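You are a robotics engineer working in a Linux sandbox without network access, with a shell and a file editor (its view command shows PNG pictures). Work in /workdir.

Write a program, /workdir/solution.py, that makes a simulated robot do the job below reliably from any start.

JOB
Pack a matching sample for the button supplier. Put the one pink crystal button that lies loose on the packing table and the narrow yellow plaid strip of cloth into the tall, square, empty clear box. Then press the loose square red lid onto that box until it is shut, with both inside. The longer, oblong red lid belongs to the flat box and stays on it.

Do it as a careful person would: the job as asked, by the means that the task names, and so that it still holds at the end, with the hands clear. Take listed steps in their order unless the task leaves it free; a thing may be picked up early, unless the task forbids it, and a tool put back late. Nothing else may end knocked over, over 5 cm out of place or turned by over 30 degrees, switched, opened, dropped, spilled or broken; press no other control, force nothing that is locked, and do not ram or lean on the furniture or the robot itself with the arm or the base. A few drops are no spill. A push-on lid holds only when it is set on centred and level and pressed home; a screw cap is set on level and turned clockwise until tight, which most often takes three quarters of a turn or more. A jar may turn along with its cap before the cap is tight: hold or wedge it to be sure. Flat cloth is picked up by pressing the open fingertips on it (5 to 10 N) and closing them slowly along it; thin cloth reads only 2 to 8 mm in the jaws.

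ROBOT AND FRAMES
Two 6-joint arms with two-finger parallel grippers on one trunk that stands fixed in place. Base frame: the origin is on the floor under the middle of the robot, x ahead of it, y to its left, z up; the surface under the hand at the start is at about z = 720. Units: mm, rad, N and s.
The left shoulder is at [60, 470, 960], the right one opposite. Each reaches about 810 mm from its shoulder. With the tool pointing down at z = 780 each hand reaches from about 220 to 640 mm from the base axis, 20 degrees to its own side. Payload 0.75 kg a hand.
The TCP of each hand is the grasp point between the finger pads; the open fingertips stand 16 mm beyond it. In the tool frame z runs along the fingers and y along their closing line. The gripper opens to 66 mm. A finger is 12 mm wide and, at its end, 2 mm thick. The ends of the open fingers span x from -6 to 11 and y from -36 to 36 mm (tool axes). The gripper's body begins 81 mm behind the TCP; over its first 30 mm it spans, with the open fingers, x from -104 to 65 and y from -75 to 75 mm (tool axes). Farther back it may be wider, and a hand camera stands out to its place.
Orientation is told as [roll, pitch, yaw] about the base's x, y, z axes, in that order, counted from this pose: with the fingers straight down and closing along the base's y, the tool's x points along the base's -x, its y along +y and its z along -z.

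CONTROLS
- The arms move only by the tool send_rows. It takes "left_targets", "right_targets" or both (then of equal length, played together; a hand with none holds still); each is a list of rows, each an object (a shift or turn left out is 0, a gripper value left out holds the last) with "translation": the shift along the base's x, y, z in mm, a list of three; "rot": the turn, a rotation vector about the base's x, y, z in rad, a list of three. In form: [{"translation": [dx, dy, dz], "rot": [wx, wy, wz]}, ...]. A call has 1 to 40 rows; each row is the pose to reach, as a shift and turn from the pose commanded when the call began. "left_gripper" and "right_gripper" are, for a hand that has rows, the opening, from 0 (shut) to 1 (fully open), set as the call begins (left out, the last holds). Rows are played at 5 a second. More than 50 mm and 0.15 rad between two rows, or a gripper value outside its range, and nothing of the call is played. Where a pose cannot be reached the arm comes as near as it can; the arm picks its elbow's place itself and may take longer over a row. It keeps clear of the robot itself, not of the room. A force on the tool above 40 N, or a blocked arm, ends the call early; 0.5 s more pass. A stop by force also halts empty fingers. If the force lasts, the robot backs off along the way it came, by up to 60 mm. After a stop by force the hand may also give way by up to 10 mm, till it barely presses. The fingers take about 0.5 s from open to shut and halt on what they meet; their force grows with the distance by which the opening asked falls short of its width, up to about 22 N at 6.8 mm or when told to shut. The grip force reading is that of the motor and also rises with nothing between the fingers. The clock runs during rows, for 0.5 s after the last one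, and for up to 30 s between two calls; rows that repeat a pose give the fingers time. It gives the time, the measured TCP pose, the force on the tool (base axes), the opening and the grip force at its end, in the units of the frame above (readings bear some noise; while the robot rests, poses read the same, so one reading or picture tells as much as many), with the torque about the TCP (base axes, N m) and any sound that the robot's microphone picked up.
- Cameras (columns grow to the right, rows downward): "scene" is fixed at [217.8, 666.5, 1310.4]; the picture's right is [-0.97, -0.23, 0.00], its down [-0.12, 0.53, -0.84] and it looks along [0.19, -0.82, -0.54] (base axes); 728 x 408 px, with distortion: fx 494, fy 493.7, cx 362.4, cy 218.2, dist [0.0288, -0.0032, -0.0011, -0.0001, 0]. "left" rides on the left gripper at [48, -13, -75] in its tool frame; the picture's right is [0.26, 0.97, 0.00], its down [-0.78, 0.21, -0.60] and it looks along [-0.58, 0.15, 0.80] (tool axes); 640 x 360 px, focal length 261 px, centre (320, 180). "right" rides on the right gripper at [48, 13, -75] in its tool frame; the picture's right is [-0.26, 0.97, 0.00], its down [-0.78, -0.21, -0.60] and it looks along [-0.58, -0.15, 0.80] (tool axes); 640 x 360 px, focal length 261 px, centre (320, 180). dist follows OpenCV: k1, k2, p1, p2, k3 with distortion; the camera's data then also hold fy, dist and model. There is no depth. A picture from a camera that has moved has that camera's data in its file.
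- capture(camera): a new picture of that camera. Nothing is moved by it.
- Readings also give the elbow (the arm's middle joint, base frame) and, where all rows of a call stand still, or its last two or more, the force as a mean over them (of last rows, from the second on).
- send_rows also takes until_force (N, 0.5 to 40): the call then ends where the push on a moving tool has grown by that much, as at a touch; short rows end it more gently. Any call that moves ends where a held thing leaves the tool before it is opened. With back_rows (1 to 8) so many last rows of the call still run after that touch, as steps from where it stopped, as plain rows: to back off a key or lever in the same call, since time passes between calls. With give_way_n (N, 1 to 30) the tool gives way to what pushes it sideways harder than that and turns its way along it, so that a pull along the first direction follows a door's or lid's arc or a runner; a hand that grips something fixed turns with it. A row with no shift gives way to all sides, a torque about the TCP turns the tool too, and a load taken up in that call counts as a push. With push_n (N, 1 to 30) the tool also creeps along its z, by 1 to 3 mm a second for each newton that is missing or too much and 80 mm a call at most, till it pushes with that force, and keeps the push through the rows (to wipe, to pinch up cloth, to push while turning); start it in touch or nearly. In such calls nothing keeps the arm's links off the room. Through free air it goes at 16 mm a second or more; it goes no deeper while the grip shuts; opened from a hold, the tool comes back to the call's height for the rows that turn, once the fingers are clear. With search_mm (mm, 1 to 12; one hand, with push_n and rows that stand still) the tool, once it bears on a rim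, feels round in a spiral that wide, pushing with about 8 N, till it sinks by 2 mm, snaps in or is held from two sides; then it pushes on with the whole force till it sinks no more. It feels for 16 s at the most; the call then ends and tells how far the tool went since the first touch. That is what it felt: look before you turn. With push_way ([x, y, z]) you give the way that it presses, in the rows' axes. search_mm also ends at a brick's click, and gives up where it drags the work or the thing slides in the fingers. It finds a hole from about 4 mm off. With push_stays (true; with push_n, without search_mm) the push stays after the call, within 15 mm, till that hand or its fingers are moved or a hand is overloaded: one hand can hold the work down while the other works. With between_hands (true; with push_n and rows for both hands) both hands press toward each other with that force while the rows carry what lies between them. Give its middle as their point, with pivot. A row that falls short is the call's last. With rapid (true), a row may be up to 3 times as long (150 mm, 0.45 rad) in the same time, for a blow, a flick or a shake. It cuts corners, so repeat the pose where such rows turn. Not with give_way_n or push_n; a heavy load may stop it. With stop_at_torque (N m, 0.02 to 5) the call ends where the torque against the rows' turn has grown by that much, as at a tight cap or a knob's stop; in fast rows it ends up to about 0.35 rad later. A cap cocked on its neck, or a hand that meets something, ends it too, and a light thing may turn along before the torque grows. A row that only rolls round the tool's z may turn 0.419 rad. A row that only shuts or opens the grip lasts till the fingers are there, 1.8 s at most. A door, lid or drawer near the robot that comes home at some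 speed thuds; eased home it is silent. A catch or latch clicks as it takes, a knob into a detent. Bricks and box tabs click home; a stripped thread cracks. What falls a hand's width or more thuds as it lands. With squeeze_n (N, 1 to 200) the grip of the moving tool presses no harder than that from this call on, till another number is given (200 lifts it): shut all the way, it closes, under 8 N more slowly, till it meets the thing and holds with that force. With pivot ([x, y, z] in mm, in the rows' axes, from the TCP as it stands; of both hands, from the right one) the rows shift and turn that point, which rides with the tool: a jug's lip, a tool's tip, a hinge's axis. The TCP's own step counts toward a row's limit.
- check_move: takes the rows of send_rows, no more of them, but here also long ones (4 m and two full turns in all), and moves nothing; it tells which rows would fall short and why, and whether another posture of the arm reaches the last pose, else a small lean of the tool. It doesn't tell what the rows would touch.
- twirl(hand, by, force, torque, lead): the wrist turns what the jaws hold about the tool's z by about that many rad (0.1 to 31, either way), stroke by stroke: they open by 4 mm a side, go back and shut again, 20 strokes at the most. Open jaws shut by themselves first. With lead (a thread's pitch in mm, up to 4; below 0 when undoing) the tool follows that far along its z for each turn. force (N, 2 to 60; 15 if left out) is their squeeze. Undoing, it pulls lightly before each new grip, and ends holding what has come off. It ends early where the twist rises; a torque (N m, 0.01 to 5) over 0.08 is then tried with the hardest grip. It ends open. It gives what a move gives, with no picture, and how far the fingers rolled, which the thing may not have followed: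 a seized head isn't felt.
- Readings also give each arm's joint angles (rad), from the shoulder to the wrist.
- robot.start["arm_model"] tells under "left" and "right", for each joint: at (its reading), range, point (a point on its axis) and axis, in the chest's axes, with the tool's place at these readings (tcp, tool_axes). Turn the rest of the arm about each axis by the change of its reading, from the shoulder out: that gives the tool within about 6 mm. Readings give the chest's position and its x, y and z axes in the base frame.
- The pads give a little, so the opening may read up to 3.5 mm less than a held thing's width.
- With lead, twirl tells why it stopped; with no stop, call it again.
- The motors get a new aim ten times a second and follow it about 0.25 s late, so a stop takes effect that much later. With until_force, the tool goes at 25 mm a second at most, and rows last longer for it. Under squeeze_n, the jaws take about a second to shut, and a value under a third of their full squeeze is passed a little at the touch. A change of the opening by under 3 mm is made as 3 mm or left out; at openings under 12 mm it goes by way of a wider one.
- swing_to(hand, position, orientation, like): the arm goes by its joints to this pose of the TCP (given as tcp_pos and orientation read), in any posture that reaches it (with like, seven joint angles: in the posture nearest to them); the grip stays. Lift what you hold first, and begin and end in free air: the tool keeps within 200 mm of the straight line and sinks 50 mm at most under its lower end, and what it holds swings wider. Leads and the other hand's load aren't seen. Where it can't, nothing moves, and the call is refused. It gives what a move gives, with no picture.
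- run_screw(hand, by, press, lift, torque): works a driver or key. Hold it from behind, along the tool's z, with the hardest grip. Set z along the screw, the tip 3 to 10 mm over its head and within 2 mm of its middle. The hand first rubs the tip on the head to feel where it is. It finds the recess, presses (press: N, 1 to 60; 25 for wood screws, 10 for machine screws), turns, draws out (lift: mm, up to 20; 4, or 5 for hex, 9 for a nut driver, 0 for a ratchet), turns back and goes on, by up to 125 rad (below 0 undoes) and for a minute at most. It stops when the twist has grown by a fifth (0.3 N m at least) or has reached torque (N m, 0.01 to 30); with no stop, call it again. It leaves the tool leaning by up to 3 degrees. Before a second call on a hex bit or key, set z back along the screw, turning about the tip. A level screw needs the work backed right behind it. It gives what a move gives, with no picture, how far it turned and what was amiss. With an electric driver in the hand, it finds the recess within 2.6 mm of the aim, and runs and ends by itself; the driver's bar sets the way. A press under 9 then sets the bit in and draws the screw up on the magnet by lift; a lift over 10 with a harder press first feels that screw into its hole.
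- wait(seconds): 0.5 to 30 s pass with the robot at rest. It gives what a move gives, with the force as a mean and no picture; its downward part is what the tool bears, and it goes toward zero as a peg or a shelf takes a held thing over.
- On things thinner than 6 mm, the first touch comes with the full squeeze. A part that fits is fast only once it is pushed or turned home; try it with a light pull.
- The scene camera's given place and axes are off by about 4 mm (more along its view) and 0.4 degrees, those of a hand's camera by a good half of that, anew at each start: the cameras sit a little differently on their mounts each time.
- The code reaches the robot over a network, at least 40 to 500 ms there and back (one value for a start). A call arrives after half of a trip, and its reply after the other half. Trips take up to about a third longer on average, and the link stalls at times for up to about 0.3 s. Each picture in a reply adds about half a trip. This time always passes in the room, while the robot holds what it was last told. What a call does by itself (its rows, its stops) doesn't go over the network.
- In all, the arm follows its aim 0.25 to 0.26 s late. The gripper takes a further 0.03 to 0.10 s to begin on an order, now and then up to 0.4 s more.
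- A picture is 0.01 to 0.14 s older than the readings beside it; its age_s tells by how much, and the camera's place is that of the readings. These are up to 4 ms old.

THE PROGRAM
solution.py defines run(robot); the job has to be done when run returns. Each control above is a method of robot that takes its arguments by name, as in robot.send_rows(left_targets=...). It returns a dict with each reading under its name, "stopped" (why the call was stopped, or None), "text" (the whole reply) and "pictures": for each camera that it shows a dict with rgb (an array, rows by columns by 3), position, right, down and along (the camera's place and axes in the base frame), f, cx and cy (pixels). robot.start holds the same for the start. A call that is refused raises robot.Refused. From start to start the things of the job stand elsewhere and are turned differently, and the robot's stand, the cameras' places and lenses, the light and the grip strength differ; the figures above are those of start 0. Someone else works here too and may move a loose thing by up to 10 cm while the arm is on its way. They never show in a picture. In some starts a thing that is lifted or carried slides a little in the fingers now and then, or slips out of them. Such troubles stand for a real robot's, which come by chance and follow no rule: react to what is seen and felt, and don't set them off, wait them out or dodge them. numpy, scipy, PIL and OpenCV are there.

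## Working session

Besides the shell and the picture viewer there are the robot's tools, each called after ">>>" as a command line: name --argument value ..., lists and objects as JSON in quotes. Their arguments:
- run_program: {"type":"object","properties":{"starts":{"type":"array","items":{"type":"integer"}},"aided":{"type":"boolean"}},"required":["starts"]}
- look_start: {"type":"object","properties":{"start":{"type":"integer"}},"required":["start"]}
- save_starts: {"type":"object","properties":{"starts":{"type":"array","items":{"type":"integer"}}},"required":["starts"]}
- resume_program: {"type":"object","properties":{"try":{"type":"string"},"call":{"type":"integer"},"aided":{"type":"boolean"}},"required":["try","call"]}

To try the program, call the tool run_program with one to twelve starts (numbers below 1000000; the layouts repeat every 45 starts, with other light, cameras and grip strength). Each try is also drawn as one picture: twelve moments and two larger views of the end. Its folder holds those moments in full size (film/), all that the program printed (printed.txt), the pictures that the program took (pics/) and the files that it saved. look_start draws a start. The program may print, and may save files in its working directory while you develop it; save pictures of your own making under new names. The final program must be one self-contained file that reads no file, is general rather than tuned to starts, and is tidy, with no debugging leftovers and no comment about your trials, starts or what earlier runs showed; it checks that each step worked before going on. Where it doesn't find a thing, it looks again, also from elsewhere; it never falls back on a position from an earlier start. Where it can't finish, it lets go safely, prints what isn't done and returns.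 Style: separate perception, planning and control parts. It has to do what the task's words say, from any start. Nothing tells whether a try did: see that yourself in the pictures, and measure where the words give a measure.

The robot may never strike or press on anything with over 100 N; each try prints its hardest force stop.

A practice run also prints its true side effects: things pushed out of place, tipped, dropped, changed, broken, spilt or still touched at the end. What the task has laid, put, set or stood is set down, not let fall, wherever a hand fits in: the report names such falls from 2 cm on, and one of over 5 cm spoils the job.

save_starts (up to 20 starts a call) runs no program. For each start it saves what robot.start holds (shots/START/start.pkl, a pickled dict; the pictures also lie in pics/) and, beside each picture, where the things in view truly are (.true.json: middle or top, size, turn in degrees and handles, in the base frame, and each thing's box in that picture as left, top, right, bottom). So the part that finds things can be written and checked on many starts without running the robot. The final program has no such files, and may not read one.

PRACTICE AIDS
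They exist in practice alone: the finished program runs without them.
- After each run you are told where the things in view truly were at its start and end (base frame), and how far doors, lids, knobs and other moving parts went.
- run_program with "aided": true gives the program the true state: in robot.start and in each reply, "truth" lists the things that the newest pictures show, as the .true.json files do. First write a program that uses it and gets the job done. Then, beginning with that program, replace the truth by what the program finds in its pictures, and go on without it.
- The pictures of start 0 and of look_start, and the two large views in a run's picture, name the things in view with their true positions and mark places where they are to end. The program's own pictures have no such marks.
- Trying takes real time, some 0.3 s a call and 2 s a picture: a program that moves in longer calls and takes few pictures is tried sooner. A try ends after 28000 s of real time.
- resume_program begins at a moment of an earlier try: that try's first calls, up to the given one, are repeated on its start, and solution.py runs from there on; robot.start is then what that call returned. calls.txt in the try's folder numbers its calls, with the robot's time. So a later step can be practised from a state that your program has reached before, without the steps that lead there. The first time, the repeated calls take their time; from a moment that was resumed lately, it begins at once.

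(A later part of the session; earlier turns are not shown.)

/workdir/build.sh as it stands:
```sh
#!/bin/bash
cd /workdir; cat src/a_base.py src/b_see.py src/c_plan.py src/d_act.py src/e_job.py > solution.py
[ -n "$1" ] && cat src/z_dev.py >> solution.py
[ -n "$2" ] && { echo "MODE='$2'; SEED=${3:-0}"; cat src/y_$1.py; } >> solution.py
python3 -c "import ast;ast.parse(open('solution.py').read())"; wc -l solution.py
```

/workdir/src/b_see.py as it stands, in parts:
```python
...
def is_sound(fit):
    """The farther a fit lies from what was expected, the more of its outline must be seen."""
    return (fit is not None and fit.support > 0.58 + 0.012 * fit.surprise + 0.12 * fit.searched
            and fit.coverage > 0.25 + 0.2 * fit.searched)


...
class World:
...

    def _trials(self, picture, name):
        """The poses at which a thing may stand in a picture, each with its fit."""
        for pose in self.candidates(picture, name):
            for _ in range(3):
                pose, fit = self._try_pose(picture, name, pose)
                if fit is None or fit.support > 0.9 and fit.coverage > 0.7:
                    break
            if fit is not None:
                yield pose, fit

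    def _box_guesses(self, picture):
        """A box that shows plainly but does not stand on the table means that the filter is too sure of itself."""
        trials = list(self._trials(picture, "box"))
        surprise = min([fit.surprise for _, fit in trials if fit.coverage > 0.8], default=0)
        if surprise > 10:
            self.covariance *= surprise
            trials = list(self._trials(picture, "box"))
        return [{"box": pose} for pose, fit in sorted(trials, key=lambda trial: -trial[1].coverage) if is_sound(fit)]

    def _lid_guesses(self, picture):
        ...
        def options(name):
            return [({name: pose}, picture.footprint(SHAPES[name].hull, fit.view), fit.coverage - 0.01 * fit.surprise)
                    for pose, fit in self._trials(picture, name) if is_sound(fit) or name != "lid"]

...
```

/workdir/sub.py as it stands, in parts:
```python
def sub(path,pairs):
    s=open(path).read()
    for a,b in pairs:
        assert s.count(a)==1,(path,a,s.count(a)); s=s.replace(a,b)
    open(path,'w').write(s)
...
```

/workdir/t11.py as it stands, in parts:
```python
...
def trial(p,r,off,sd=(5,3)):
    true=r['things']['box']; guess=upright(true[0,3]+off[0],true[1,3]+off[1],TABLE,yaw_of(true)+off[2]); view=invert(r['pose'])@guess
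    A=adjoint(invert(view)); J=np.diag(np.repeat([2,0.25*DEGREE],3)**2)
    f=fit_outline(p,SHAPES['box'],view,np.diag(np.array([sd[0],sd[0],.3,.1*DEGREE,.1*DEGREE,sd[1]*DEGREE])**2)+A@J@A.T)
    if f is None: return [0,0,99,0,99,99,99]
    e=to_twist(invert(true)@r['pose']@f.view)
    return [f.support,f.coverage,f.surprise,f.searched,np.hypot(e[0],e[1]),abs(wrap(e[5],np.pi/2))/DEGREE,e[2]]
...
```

```bash
cd /workdir; sed -n 1500,2026p solution.py
```

```text
        if self.shut:
            self.world.put("lid", box @ shift(z=LID_SEAT - 1), 5, 1, 0.5, 3)

    def locate_box(self, side=None):
        side = self.eye_for_box(side or self.planner.nearer_side(self.middle_of("box")))
        self.locate(self.box_mark(), side)
        return self.box_pose()

    def watch_box(self, side):
        """Sets a hand where its camera sees the box, and measures the box from there."""
        for _ in range(2):
            pose = self.planner.lookout(side, self.box_pose())
            if pose is None:
                break
            self.travel(side, pose, opening=66)
            if self.sees_box(side):
                return self.box_pose()
            self.locate_box(side)
        raise Mishap("the box cannot be watched")

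    def sees_box(self, side):
        return self.shows_box(*self.observe(side))

    def shows_box(self, picture, seen):
        """False if the box should show in a picture and does not."""
        return "box" in seen or self.world.find(picture, "box") or self.link.dazzled(picture.camera)

    def sight(self, name, picture):
        """Looks for the button or the strip in a picture; returns its middle, or None."""
        camera = self.world.camera(picture)
        if name == "button":
            found = find_button(picture, camera, self.loose[name] if self.is_in_box(name) else None)
        else:
            found = find_strip(picture, camera)
        if found is None:
            return None
        self.loose[name] = found
        return self.place_of(name)

    def place_of(self, name):
        found = self.loose[name]
        return found.middle if isinstance(found, Strip) else found

    def seek(self, name):
        """Measures the button or the strip with a hand's camera, searching if it is not where expected."""
        def suggestions(picture):
            middle = self.sight(name, picture)
            return [] if middle is None else [middle]

        guess = self.place_of(name)
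        side = "left" if guess is None else self.planner.nearer_side(guess)
        for picture, _ in self.search(side, guess, suggestions):
            if self.sight(name, picture) is not None:
                return
        raise Trouble(f"the {name} was not found")

    def points_of(self, name):
        found = self.loose[name]
        return NO_POINTS if found is None else found.points[::4] if name == "strip" else found[None]

    def loose_points(self, but=None):
        """Points on what is still to be packed."""
        return np.vstack([NO_POINTS, *(self.points_of(name) for name in set(self.loose) - self.packed - {but})])

    def is_in_box(self, name):
        points = self.points_of(name)
        if not len(points) or not self.world.knows("box"):
            return False
        return np.mean(outline_distance(box_prism(self.box_pose()), points) < -5) > 0.95

    def survey(self):
        """Finds the things of the job, and with them how far each arm's readings are off."""
        picture = self.overview()
        if self.box_home is None and self.world.find(picture, "box"):
            self.box_home = self.box_pose()
        for name in self.loose:
            self.sight(name, picture)
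        self.calibrate("right", "lid")
        self.calibrate("left", "lid")
        self.calibrate(self.eye_for_box("left"), "box")
        self.locate_box("right")
        if self.box_home is None or flat_distance(self.box_home, self.box_pose()) < 20:
            self.box_home = self.box_pose()
        for name in self.loose:
            self.seek(name)

    def hover(self, side, grasp, name):
        """Brings the open hand above a grasp on the lid or the box, and makes sure that this has not moved."""
        before = self.world.pose(name)
        self.travel(side, backed_off(grasp, 45), opening=33)
        picture, seen = self.observe(side)
        if name not in seen and not self.world.glimpsed(picture, name):
            self.locate(name, self.eye_for_box(side) if name == "box" else side)
            if flat_distance(before, self.world.pose(name)) > 6:
                raise Mishap(f"the {name} is no longer where it was")
            self.make_way(side)
            self.travel(side, backed_off(grasp, 45), opening=33)

    # ---- sliding the box

    def around_box(self):
        return self.planner.obstacles("oblong lid") if self.shut else self.planner.obstacles("oblong lid", "lid")

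    def slide_box(self, route):
        """Slides the box by its wall or its lid's rim as far along a route as one grip can; False if none can."""
        def height(lean):
            return LID_SEAT - 1 + LID_RECESS + 5 * abs(np.sin(lean)) if self.shut else BOX_HEIGHT - 13 + 6 * lean ** 2

        side, grip, route = self.planner.slide_grip(route, height, 33, self.around_box())
        if side is None:
            return False
        arm, box = self.arms[side], self.locate_box(side)
        if flat_distance(box, route[0]) > 10 or abs(wrap(yaw_of(box) - yaw_of(route[0]))) > 0.15:
            raise Mishap("the box is no longer where it was")
        self.make_way(side)
        self.hover(side, box @ grip, self.box_mark())
        box = self.box_pose()
        self.expect_box(box)
        arm.approach(box @ grip, (28, 9) if self.shut else (28, 9, 0))
        if self.shut:
            arm.touch_down(box @ grip, 3)
        least, most = (LID.least, LID.most) if self.shut else (2, 10)
        if not least < arm.pinch() < most:
            raise Mishap("the fingers missed the box's edge")
        try:
            arm.move(*(shift(z=2) @ pose @ grip for pose in route[1:]), pace=13, touching=True)
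            arm.move(shift(z=TABLE + grip[2, 3] - 1 - arm.pose()[2, 3]) @ arm.aimed_pose(), pace=4, touching=True)
        finally:
            slid = arm.pose() @ invert(grip)
            self.expect_box(upright(*slid[:2, 3], TABLE, yaw_of(slid)))
        arm.grip(28)
        arm.withdraw()
        self.locate_box(side)
        return True

    def position_box(self, side, limit, needed):
        """Slides the box, if need be, into a shoulder's range and clear of some points; False if it cannot."""
        def margin(spots):
            gaps = outline_distance(box_prism(turn(z=yaw_of(box))), needed - spots[:, None]).min(axis=1, initial=99)
            return np.min([gaps - 4, limit - self.chains[side].range_to(spots), spots[:, 0] - 265], axis=0)

        def cost(spots):
            total = np.linalg.norm(spots - box[:3, 3] * [1, 1, 0], axis=1) + 5 * np.maximum(305 - spots[:, 0], 0)
            for hand, handy in (("left", PACKING_RANGE), ("right", LID_RANGE)):
                total += 4 * np.maximum(self.chains[hand].range_to(spots) - handy + 12, 0)
            return np.where(margin(spots) > 10, total, np.inf)

        for _ in range(TRIES):
            box = self.box_pose()
            if margin(box[None, :3, 3])[0] > 0:
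                return True
            route = self.planner.box_route(box, self.box_home, cost, self.around_box(), self.loose_points())
            if route is None or not self.slide_box(route):
                break
        return False

    def restore_box(self):
        """Slides the box back to where it stood at first."""
        def cost(spots):
            return 10 * np.linalg.norm(spots[:, :2] - home[:2, 3], axis=1)

        home = self.box_home
        if home is None:
            return
        self.locate_box()
        for tolerance in (22, 30, 38, 42, 45):
            box = self.box_pose()
            twist = wrap(yaw_of(home) - yaw_of(box))
            if flat_distance(box, home) < tolerance and abs(twist) < 18 * DEGREE:
                return
            route = self.planner.box_route(box, home, cost, self.around_box(), NO_POINTS)
            if route is not None:
                self.slide_box([pose @ turn(z=twist * k / (len(route) - 1)) for k, pose in enumerate(route)])
        raise Trouble("the box is not back in its place")

    # ---- packing

    def check_hold(self):
        side, load = self.held
        if not load.least < self.arms[side].opening() < load.most:
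            raise Mishap(f"the {load.name} is not in the fingers")

    def plan_pick(self, name):
        if name == "button":
            strip = None if "strip" in self.packed else self.loose["strip"]
            return self.planner.button_grasp(self.loose["button"], strip, 32)
        return self.planner.strip_grasp(self.loose["strip"], 30)

    def check_grasp(self, side, load, grasp):
        """Looks from just above a grasp; returns the grasp, corrected if need be."""
        picture, _ = self.observe(side)
        camera = self.world.camera(picture)
        if load is BUTTON:
            expected = self.loose["button"]
            button = find_button(picture, camera, expected)
            if button is None or np.linalg.norm(button - expected) > 12:
                raise Mishap("the button is no longer where it was")
            return shift(*(button - expected)) @ grasp
        line = transform(invert(camera) @ grasp, [[(0, y, 0) for y in np.linspace(-10, 10, 9)]])
        if sample(picture.is_plain, picture.project(line)).mean() > 0.3:
            raise Mishap("the strip is no longer where it was")
        return grasp

    def pick(self, load, box_range):
        """Picks the button or the strip up; False if the box cannot first be brought into range and out of the way."""
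        name = load.name
        side, grasp = self.plan_pick(name)
        if side is None:
            raise Trouble(f"the {name} is out of reach")
        if not self.position_box(side, box_range, room_needed(grasp, 32)):
            return False
        arm = self.arms[side]
        self.make_way(side)
        self.travel(side, backed_off(grasp, 45), opening=32 if load is BUTTON else 30)
        grasp = self.check_grasp(side, load, grasp)
        arm.approach(grasp, (24, 10))
        if not arm.touch_down(grasp, 7):
            raise Mishap("the fingers did not meet the table")
        if load is BUTTON:
            arm.grip(20)
            arm.grip(0, squeeze=12)
        else:
            for opening in (22, 14, 0):
                arm.grip(opening)
        self.held = side, load
        self.check_hold()
        arm.withdraw(35)
        self.check_hold()
        if load is BUTTON:
            arm.move(self.planner.off_the_platform(side, arm.pose()), pace=15)
        return True

    def free_box(self):
        """Lays aside the loose thing that is most in the way of the hemmed-in box."""
        loads = [load for load in (BUTTON, STRIP) if load.name not in self.packed]
        for load in sorted(loads, key=lambda load: self.planner.off_the_way(self.points_of(load.name))):
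            self.seek(load.name)
            if self.pick(load, np.inf):
                return self.set_down()
        raise Trouble("the box could not be brought into reach")

    def deposit(self):
        """Carries the held thing over the box, lowers it to the floor and lets go."""
        side, load = self.held
        arm, watcher = self.arms[side], other_side(side)
        box = self.watch_box(watcher)
        for _ in range(TRIES):
            inside = self.planner.release_pose(side, box, arm.pose(), 14 if load is BUTTON else 21)
            if inside is None:
                self.set_down()
                raise Mishap("the box is out of this hand's reach")
            above = self.planner.at_height(side, inside, load.carry_height)
            self.travel(side, above, load.carry_height, pace=22)
            self.check_hold()
            if not self.sees_box(watcher):
                raise Mishap("the box is no longer where it was")
            if flat_distance(box, self.box_pose()) < 4:
                break
            box = self.box_pose()
        else:
            raise Mishap("the box does not stand still")
        self.expect_box(box)
        arm.move(self.planner.at_height(side, inside, TABLE + BOX_HEIGHT + 8), pace=12)
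        arm.approach(inside, (50, 14, 0))
        arm.grip(26 if load is BUTTON else 34)
        self.held, self.loose[load.name] = None, box[:3, 3] if load is BUTTON else Strip(box[:3, 3], NO_POINTS, None)
        arm.move(backed_off(inside, 75), self.planner.at_height(side, inside, TRAVEL_HEIGHT), pace=12)
        self.watch_box(watcher)

    def pack(self, load):
        """Puts the button or the strip into the box and makes sure that it lies there."""
        if self.held is None:
            self.seek(load.name)
            if not self.is_in_box(load.name) and not self.pick(load, PACKING_RANGE):
                self.free_box()
                raise Mishap("the box was hemmed in")
        if self.held is not None:
            self.deposit()
            self.seek(load.name)
        if not self.is_in_box(load.name):
            raise Mishap(f"the {load.name} does not lie in the box")
        self.packed.add(load.name)

    # ---- the lid

    def lid_side(self):
        middle = self.middle_of("lid") if self.world.knows("lid") else self.let_go_at.get("lid", np.zeros(3))
        return self.planner.nearer_side(middle - [0, 150, 0])

    def pick_lid(self):
        """Pinches the lid's edge; how thick that is tells which side of the lid is up."""
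        box = self.box_pose()
        if flat_distance(self.world.pose("lid"), box) > 100:
            self.position_box(self.lid_side(), LID_RANGE, NO_POINTS)
        if flat_distance(self.box_pose(), box) > 5:
            self.locate("lid", self.lid_side())
        side, grip = self.planner.lid_grip(self.world.pose("lid"), self.box_pose(), 33, self.failed_pinch)
        if side is None:
            around_lid = transform(self.world.pose("lid"), rounded_ring(125, 125, 90, 0))
            self.position_box(self.lid_side(), LID_RANGE + 50, around_lid)
            raise Mishap("the lid cannot be grasped where it lies")
        arm = self.arms[side]
        self.watch_box(other_side(side))
        self.hover(side, self.world.pose("lid") @ grip, "lid")
        lid = self.world.pose("lid")
        arm.approach(lid @ grip, (25, 9))
        arm.touch_down(lid @ grip, 3, 2, lid[:3, 2])
        self.held = side, LID if arm.pinch() > LID.least else UPTURNED_LID
        self.failed_pinch = arm.pose()[:3, 1] * (arm.opening() < UPTURNED_LID.least)
        if self.held[1] is UPTURNED_LID:
            grip = placed_at(grip, [*grip[:2, 3] * LID_SKIRT / LID_RIM, grip[2, 3] - 6])
        self.world.put("lid", invert(grip), 3, 3, 3, 2, holder=side)
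        self.world.loosen("oblong lid")
        self.check_hold()
        arm.move(shift(*lid[:3, 2] * 20) @ arm.pose(), pace=4)
        lowest = transform(arm.pose() @ self.world.pose("lid"), SHAPES["lid"].hull)[:, 2].min()
        arm.move(self.planner.eased(side, shift(z=max(TABLE + BOX_HEIGHT + 20 - lowest, 0)) @ arm.pose()), pace=10)
        self.check_hold()

    def turn_lid_over(self):
        """Holds the upturned lid out to the other hand, which takes it by its rim."""
        giver = self.held[0]
        taker = other_side(giver)
        if tilt_of(self.world.pose("lid") @ DOWN) > 12 * DEGREE:
            self.set_down()
            raise Mishap("the upturned lid needs a square grip")
        self.make_way(giver)
        offering = self.planner.offering(giver)
        self.travel(giver, offering, offering[2, 3], pace=16)
        self.check_hold()
        upturned = self.world.pose("lid")
        lid = upturned @ turn(x=np.pi)
        grip = self.planner.taking_grip(lid)
        self.world.put("lid", lid, 6, 5, 5, 5, holder=giver)
        try:
            lid, seen = self.arms[giver].pose() @ lid, set()
            for distance in (330, 260):
                self.travel(taker, self.planner.aimed(taker, lid[:3, 3], distance, lid @ grip), pace=25, opening=66)
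                seen |= self.observe(taker, unobstructed=True)[1]
                lid = self.arms[giver].pose() @ self.world.pose("lid")
            if "lid" not in seen:
                raise Mishap("the lid cannot be seen in the fingers")
        finally:
            self.world.put("lid", self.world.pose("lid") @ turn(x=np.pi), 3, 3, 3, 3, holder=giver)
        self.arms[taker].move(backed_off(lid @ grip, 50), pace=20, opening=30)
        self.arms[taker].approach(lid @ grip, (25, 9, 4))
        self.arms[taker].move(backed_off(lid @ grip, -3), pace=4, touching=True)
        if not LID.least < self.arms[taker].pinch() < LID.most:
            raise Mishap("the other hand missed the lid's rim")
        self.held = taker, LID
        self.world.put("lid", invert(grip), 3, 3, 3, 3, holder=taker)
        self.arms[giver].grip(26)
        self.arms[giver].withdraw(90, pace=12)
        self.park(giver)
        self.travel(taker, hand_pose([330, 0.4 * self.chains[taker].shoulder[1], offering[2, 3]], 0.0), pace=16)
        self.check_hold()

    def measure_held_lid(self, side):
        """Measures the lid in the fingers, where it may have slid, and the box beneath it."""
        self.world.put("lid", self.world.pose("lid"), 4, 3, 4, 4, holder=side)
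        self.observe(side)
        picture, seen = self.observe(other_side(side))
        if "lid" not in seen:
            self.world.put("lid", self.world.pose("lid"), 10, 8, 10, 10, holder=side)
            if not self.world.track(picture, "lid"):
                raise Mishap("the lid cannot be seen in the fingers")
        if not self.shows_box(picture, seen):
            raise Mishap("the box is no longer where it was")
        return self.box_pose()

    def set_lid_on(self):
        """Lines the held lid up over the box, hooks it on, lays it level and lets go."""
        side = self.held[0]
        arm = self.arms[side]
        box = self.watch_box(other_side(side))
        for attempt in range(TRIES):
            path = self.planner.lid_path(side, box, self.world.pose("lid"), arm.pose())
            if path is None:
                self.set_down()
                raise Mishap("the box is out of reach for the lid")
            if attempt and np.abs(step_between(arm.pose(), path[0]) / np.repeat([8, 0.08], 3)).max() < 1:
                break
            self.travel(side, path[0], LID.carry_height, pace=16)
            self.check_hold()
            box = self.measure_held_lid(side)
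        else:
            raise Mishap("the lid does not come to rest over the box")
        arm.move(shift(z=10) @ path[1], pace=5)
        arm.move(path[1], pace=4)
        self.check_hold()
        self.expect_box(box)
        arm.move(*path[2:], pace=3, touching=True)
        self.check_hold()
        lid = arm.pose() @ self.world.pose("lid")
        arm.grip(22)
        self.held = None
        self.expect_box(upright(*lid[:2, 3], TABLE, yaw_of(box)))
        self.world.put("lid", upright(*lid[:2, 3], TABLE + LID_SEAT, yaw_of(lid)), 6, 4, 4, 4)
        arm.withdraw(45, pace=6)
        self.observe(other_side(side))

    def lid_is_on(self):
        lid, box = self.world.pose("lid"), self.world.pose("box")
        level = tilt_of(lid) < 8 * DEGREE and abs(lid[2, 3] - TABLE - LID_SEAT) < 7
        centred = flat_distance(lid, box) < 6 and abs(wrap(yaw_of(lid) - yaw_of(box), np.pi / 2)) < 6 * DEGREE
        return level and (centred or "snap" in self.link.heard)

    def press_lid(self):
        """Presses on the lid's middle, harder step by step, until it snaps home."""
        middle = self.world.pose("lid")[:3, 3]
        side = self.lid_side()
        arm = self.arms[side]
        self.make_way(side)
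        top = hand_pose([*middle[:2], TABLE + LID_SEAT + LID_RECESS], self.chains[side].bearing(middle))
        top = shift(z=-45) @ self.planner.eased(side, shift(z=45) @ top)
        self.travel(side, shift(z=40) @ top, opening=0)
        arm.move(shift(z=10) @ top, pace=8)
        self.expect_box(self.box_pose())
        self.world.put("lid", self.world.pose("lid"), 5, 2, 1.5, 3)
        for depth in (10, 17, 24):
            arm.move(shift(z=-depth) @ top, pace=4, touching=True)
            if "snap" in self.link.heard:
                break
        arm.move(shift(z=40) @ top, pace=8)

    def close_box(self):
        """Takes the lid on from wherever it is: loose, held, or resting on the box."""
        if self.held is None:
            self.locate("lid", self.lid_side())
        if self.held is None and (self.cocked or not self.lid_is_on()):
            self.pick_lid()
        if self.held is not None and self.held[1] is UPTURNED_LID:
            self.turn_lid_over()
        if self.held is not None:
            self.link.heard, self.cocked = "", False
            self.set_lid_on()
            self.locate("lid", self.lid_side())
        if not self.lid_is_on():
            raise Mishap("the lid does not sit on the box")
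        self.press_lid()
        self.cocked = "snap" not in self.link.heard
        if self.cocked:
            raise Mishap("the lid did not snap home")
        self.shut = True

    # ---- when a step fails

    def set_down(self):
        """Puts what is held on a bare spot of the table."""
        side, load = self.held
        arm = self.arms[side]
        resting = (self.world.pose("lid") if load.name == "lid" else DOWN) @ shift(z=-load.rest_height)
        self.make_way(side)
        pose = self.planner.free_spot(side, arm.pose(), resting, self.loose_points(but=load.name))
        if pose is None:
            raise Trouble(f"there is no room to put the {load.name} down")
        self.travel(side, backed_off(pose, 45), load.carry_height, pace=18)
        arm.approach(pose, (15, 0))
        self.release()

    def release(self):
        """Opens a hand whose load is down or gone, and notes roughly where that load is."""
        side, load = self.held
        arm, self.held = self.arms[side], None
        if load.name == "lid":
            self.let_go_at["lid"] = np.array([*(arm.pose() @ self.world.pose("lid"))[:2, 3], TABLE + 50])
            self.world.forget("lid")
            self.world.lid_may_lean = True
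            self.world.loosen("oblong lid")
            self.expect_box(self.box_pose())
        else:
            below = np.array([*arm.pose()[:2, 3], TABLE])
            self.loose[load.name] = below if load is BUTTON else Strip(below, NO_POINTS, None)
        arm.grip(26)

    def recover(self):
        """Frees hands that hold nothing of use and raises both above the things."""
        if self.held is not None and not self.held[1].least < self.arms[self.held[0]].opening() < self.held[1].most:
            self.release()
        for side, arm in self.arms.items():
            if arm.pose()[2, 3] < TRAVEL_HEIGHT - 10 or arm.pose()[2, 2] > -0.4:
                if not self.holding(side):
                    arm.grip(max(arm.opening(), 24))
                arm.withdraw(40)
                arm.move(self.planner.at_height(side, arm.pose(), max(arm.pose()[2, 3], TRAVEL_HEIGHT)), pace=15)

    def let_go(self):
        """Leaves both hands empty and above the things."""
        self.recover()
        if self.held is not None:
            self.set_down()
            self.recover()

    def persist(self, step):
        """Tries a step until it works; a grip from which the way is out of reach is given up for a new one."""
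        mishap = None
        for _ in range(2 * TRIES):
            try:
                if mishap is not None:
                    print(f"Trying again: {mishap}.")
                    clear_up = self.let_go if isinstance(mishap, OutOfReach) else self.recover
                    clear_up()
                return step()
            except (Mishap, ValueError, cv2.error) as error:
                mishap = error
        raise Trouble(mishap)

    def carry_out(self, *steps):
        """Does the steps in order, up to the first one that cannot be finished."""
        try:
            for step in steps:
                self.persist(step)
        except Trouble as trouble:
            self.troubles.append(str(trouble))

    def report(self):
        undone = [f"the {name} is not in the box" for name in self.loose if name not in self.packed]
        undone += ["the lid is not shut"] * (not self.shut) + self.troubles
        return f"Not done: {'; '.join(undone)}." if undone else "Done: the box is packed and shut."


def run(robot):
    job = Job(robot)
    job.carry_out(job.survey, partial(job.pack, BUTTON), partial(job.pack, STRIP), job.close_box)
    job.carry_out(job.let_go, job.restore_box)
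    job.carry_out(job.let_go, job.park_both)
    print(job.report())
```

```bash
cd /workdir; python3 - <<'E'
from sub import *
sub('src/b_see.py',[
("def _trials(self, picture, name):","def _placements(self, picture, name):"),
("""        trials = list(self._trials(picture, "box"))
        surprise = min([fit.surprise for _, fit in trials if fit.coverage > 0.8], default=0)""",
"""        found = list(self._placements(picture, "box"))
        surprise = min([fit.surprise for _, fit in found if fit.coverage > 0.8], default=0)"""),
("""            trials = list(self._trials(picture, "box"))
        return [{"box": pose} for pose, fit in sorted(trials, key=lambda trial: -trial[1].coverage) if is_sound(fit)]""",
"""            found = list(self._placements(picture, "box"))
        return [{"box": pose} for pose, fit in sorted(found, key=lambda pair: -pair[1].coverage) if is_sound(fit)]"""),
("for pose, fit in self._trials(picture, name) if","for pose, fit in self._placements(picture, name) if"),
])
E
./build.sh; grep -n -i trial solution.py; awk 'length>120' solution.py | wc -l; cp -r src src_ctx8; cp solution.py solution_final_candidate.py; md5sum solution.py
```

```text
2026 solution.py
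0
b47e4faf84861d0020989823706823f2  solution.py
```

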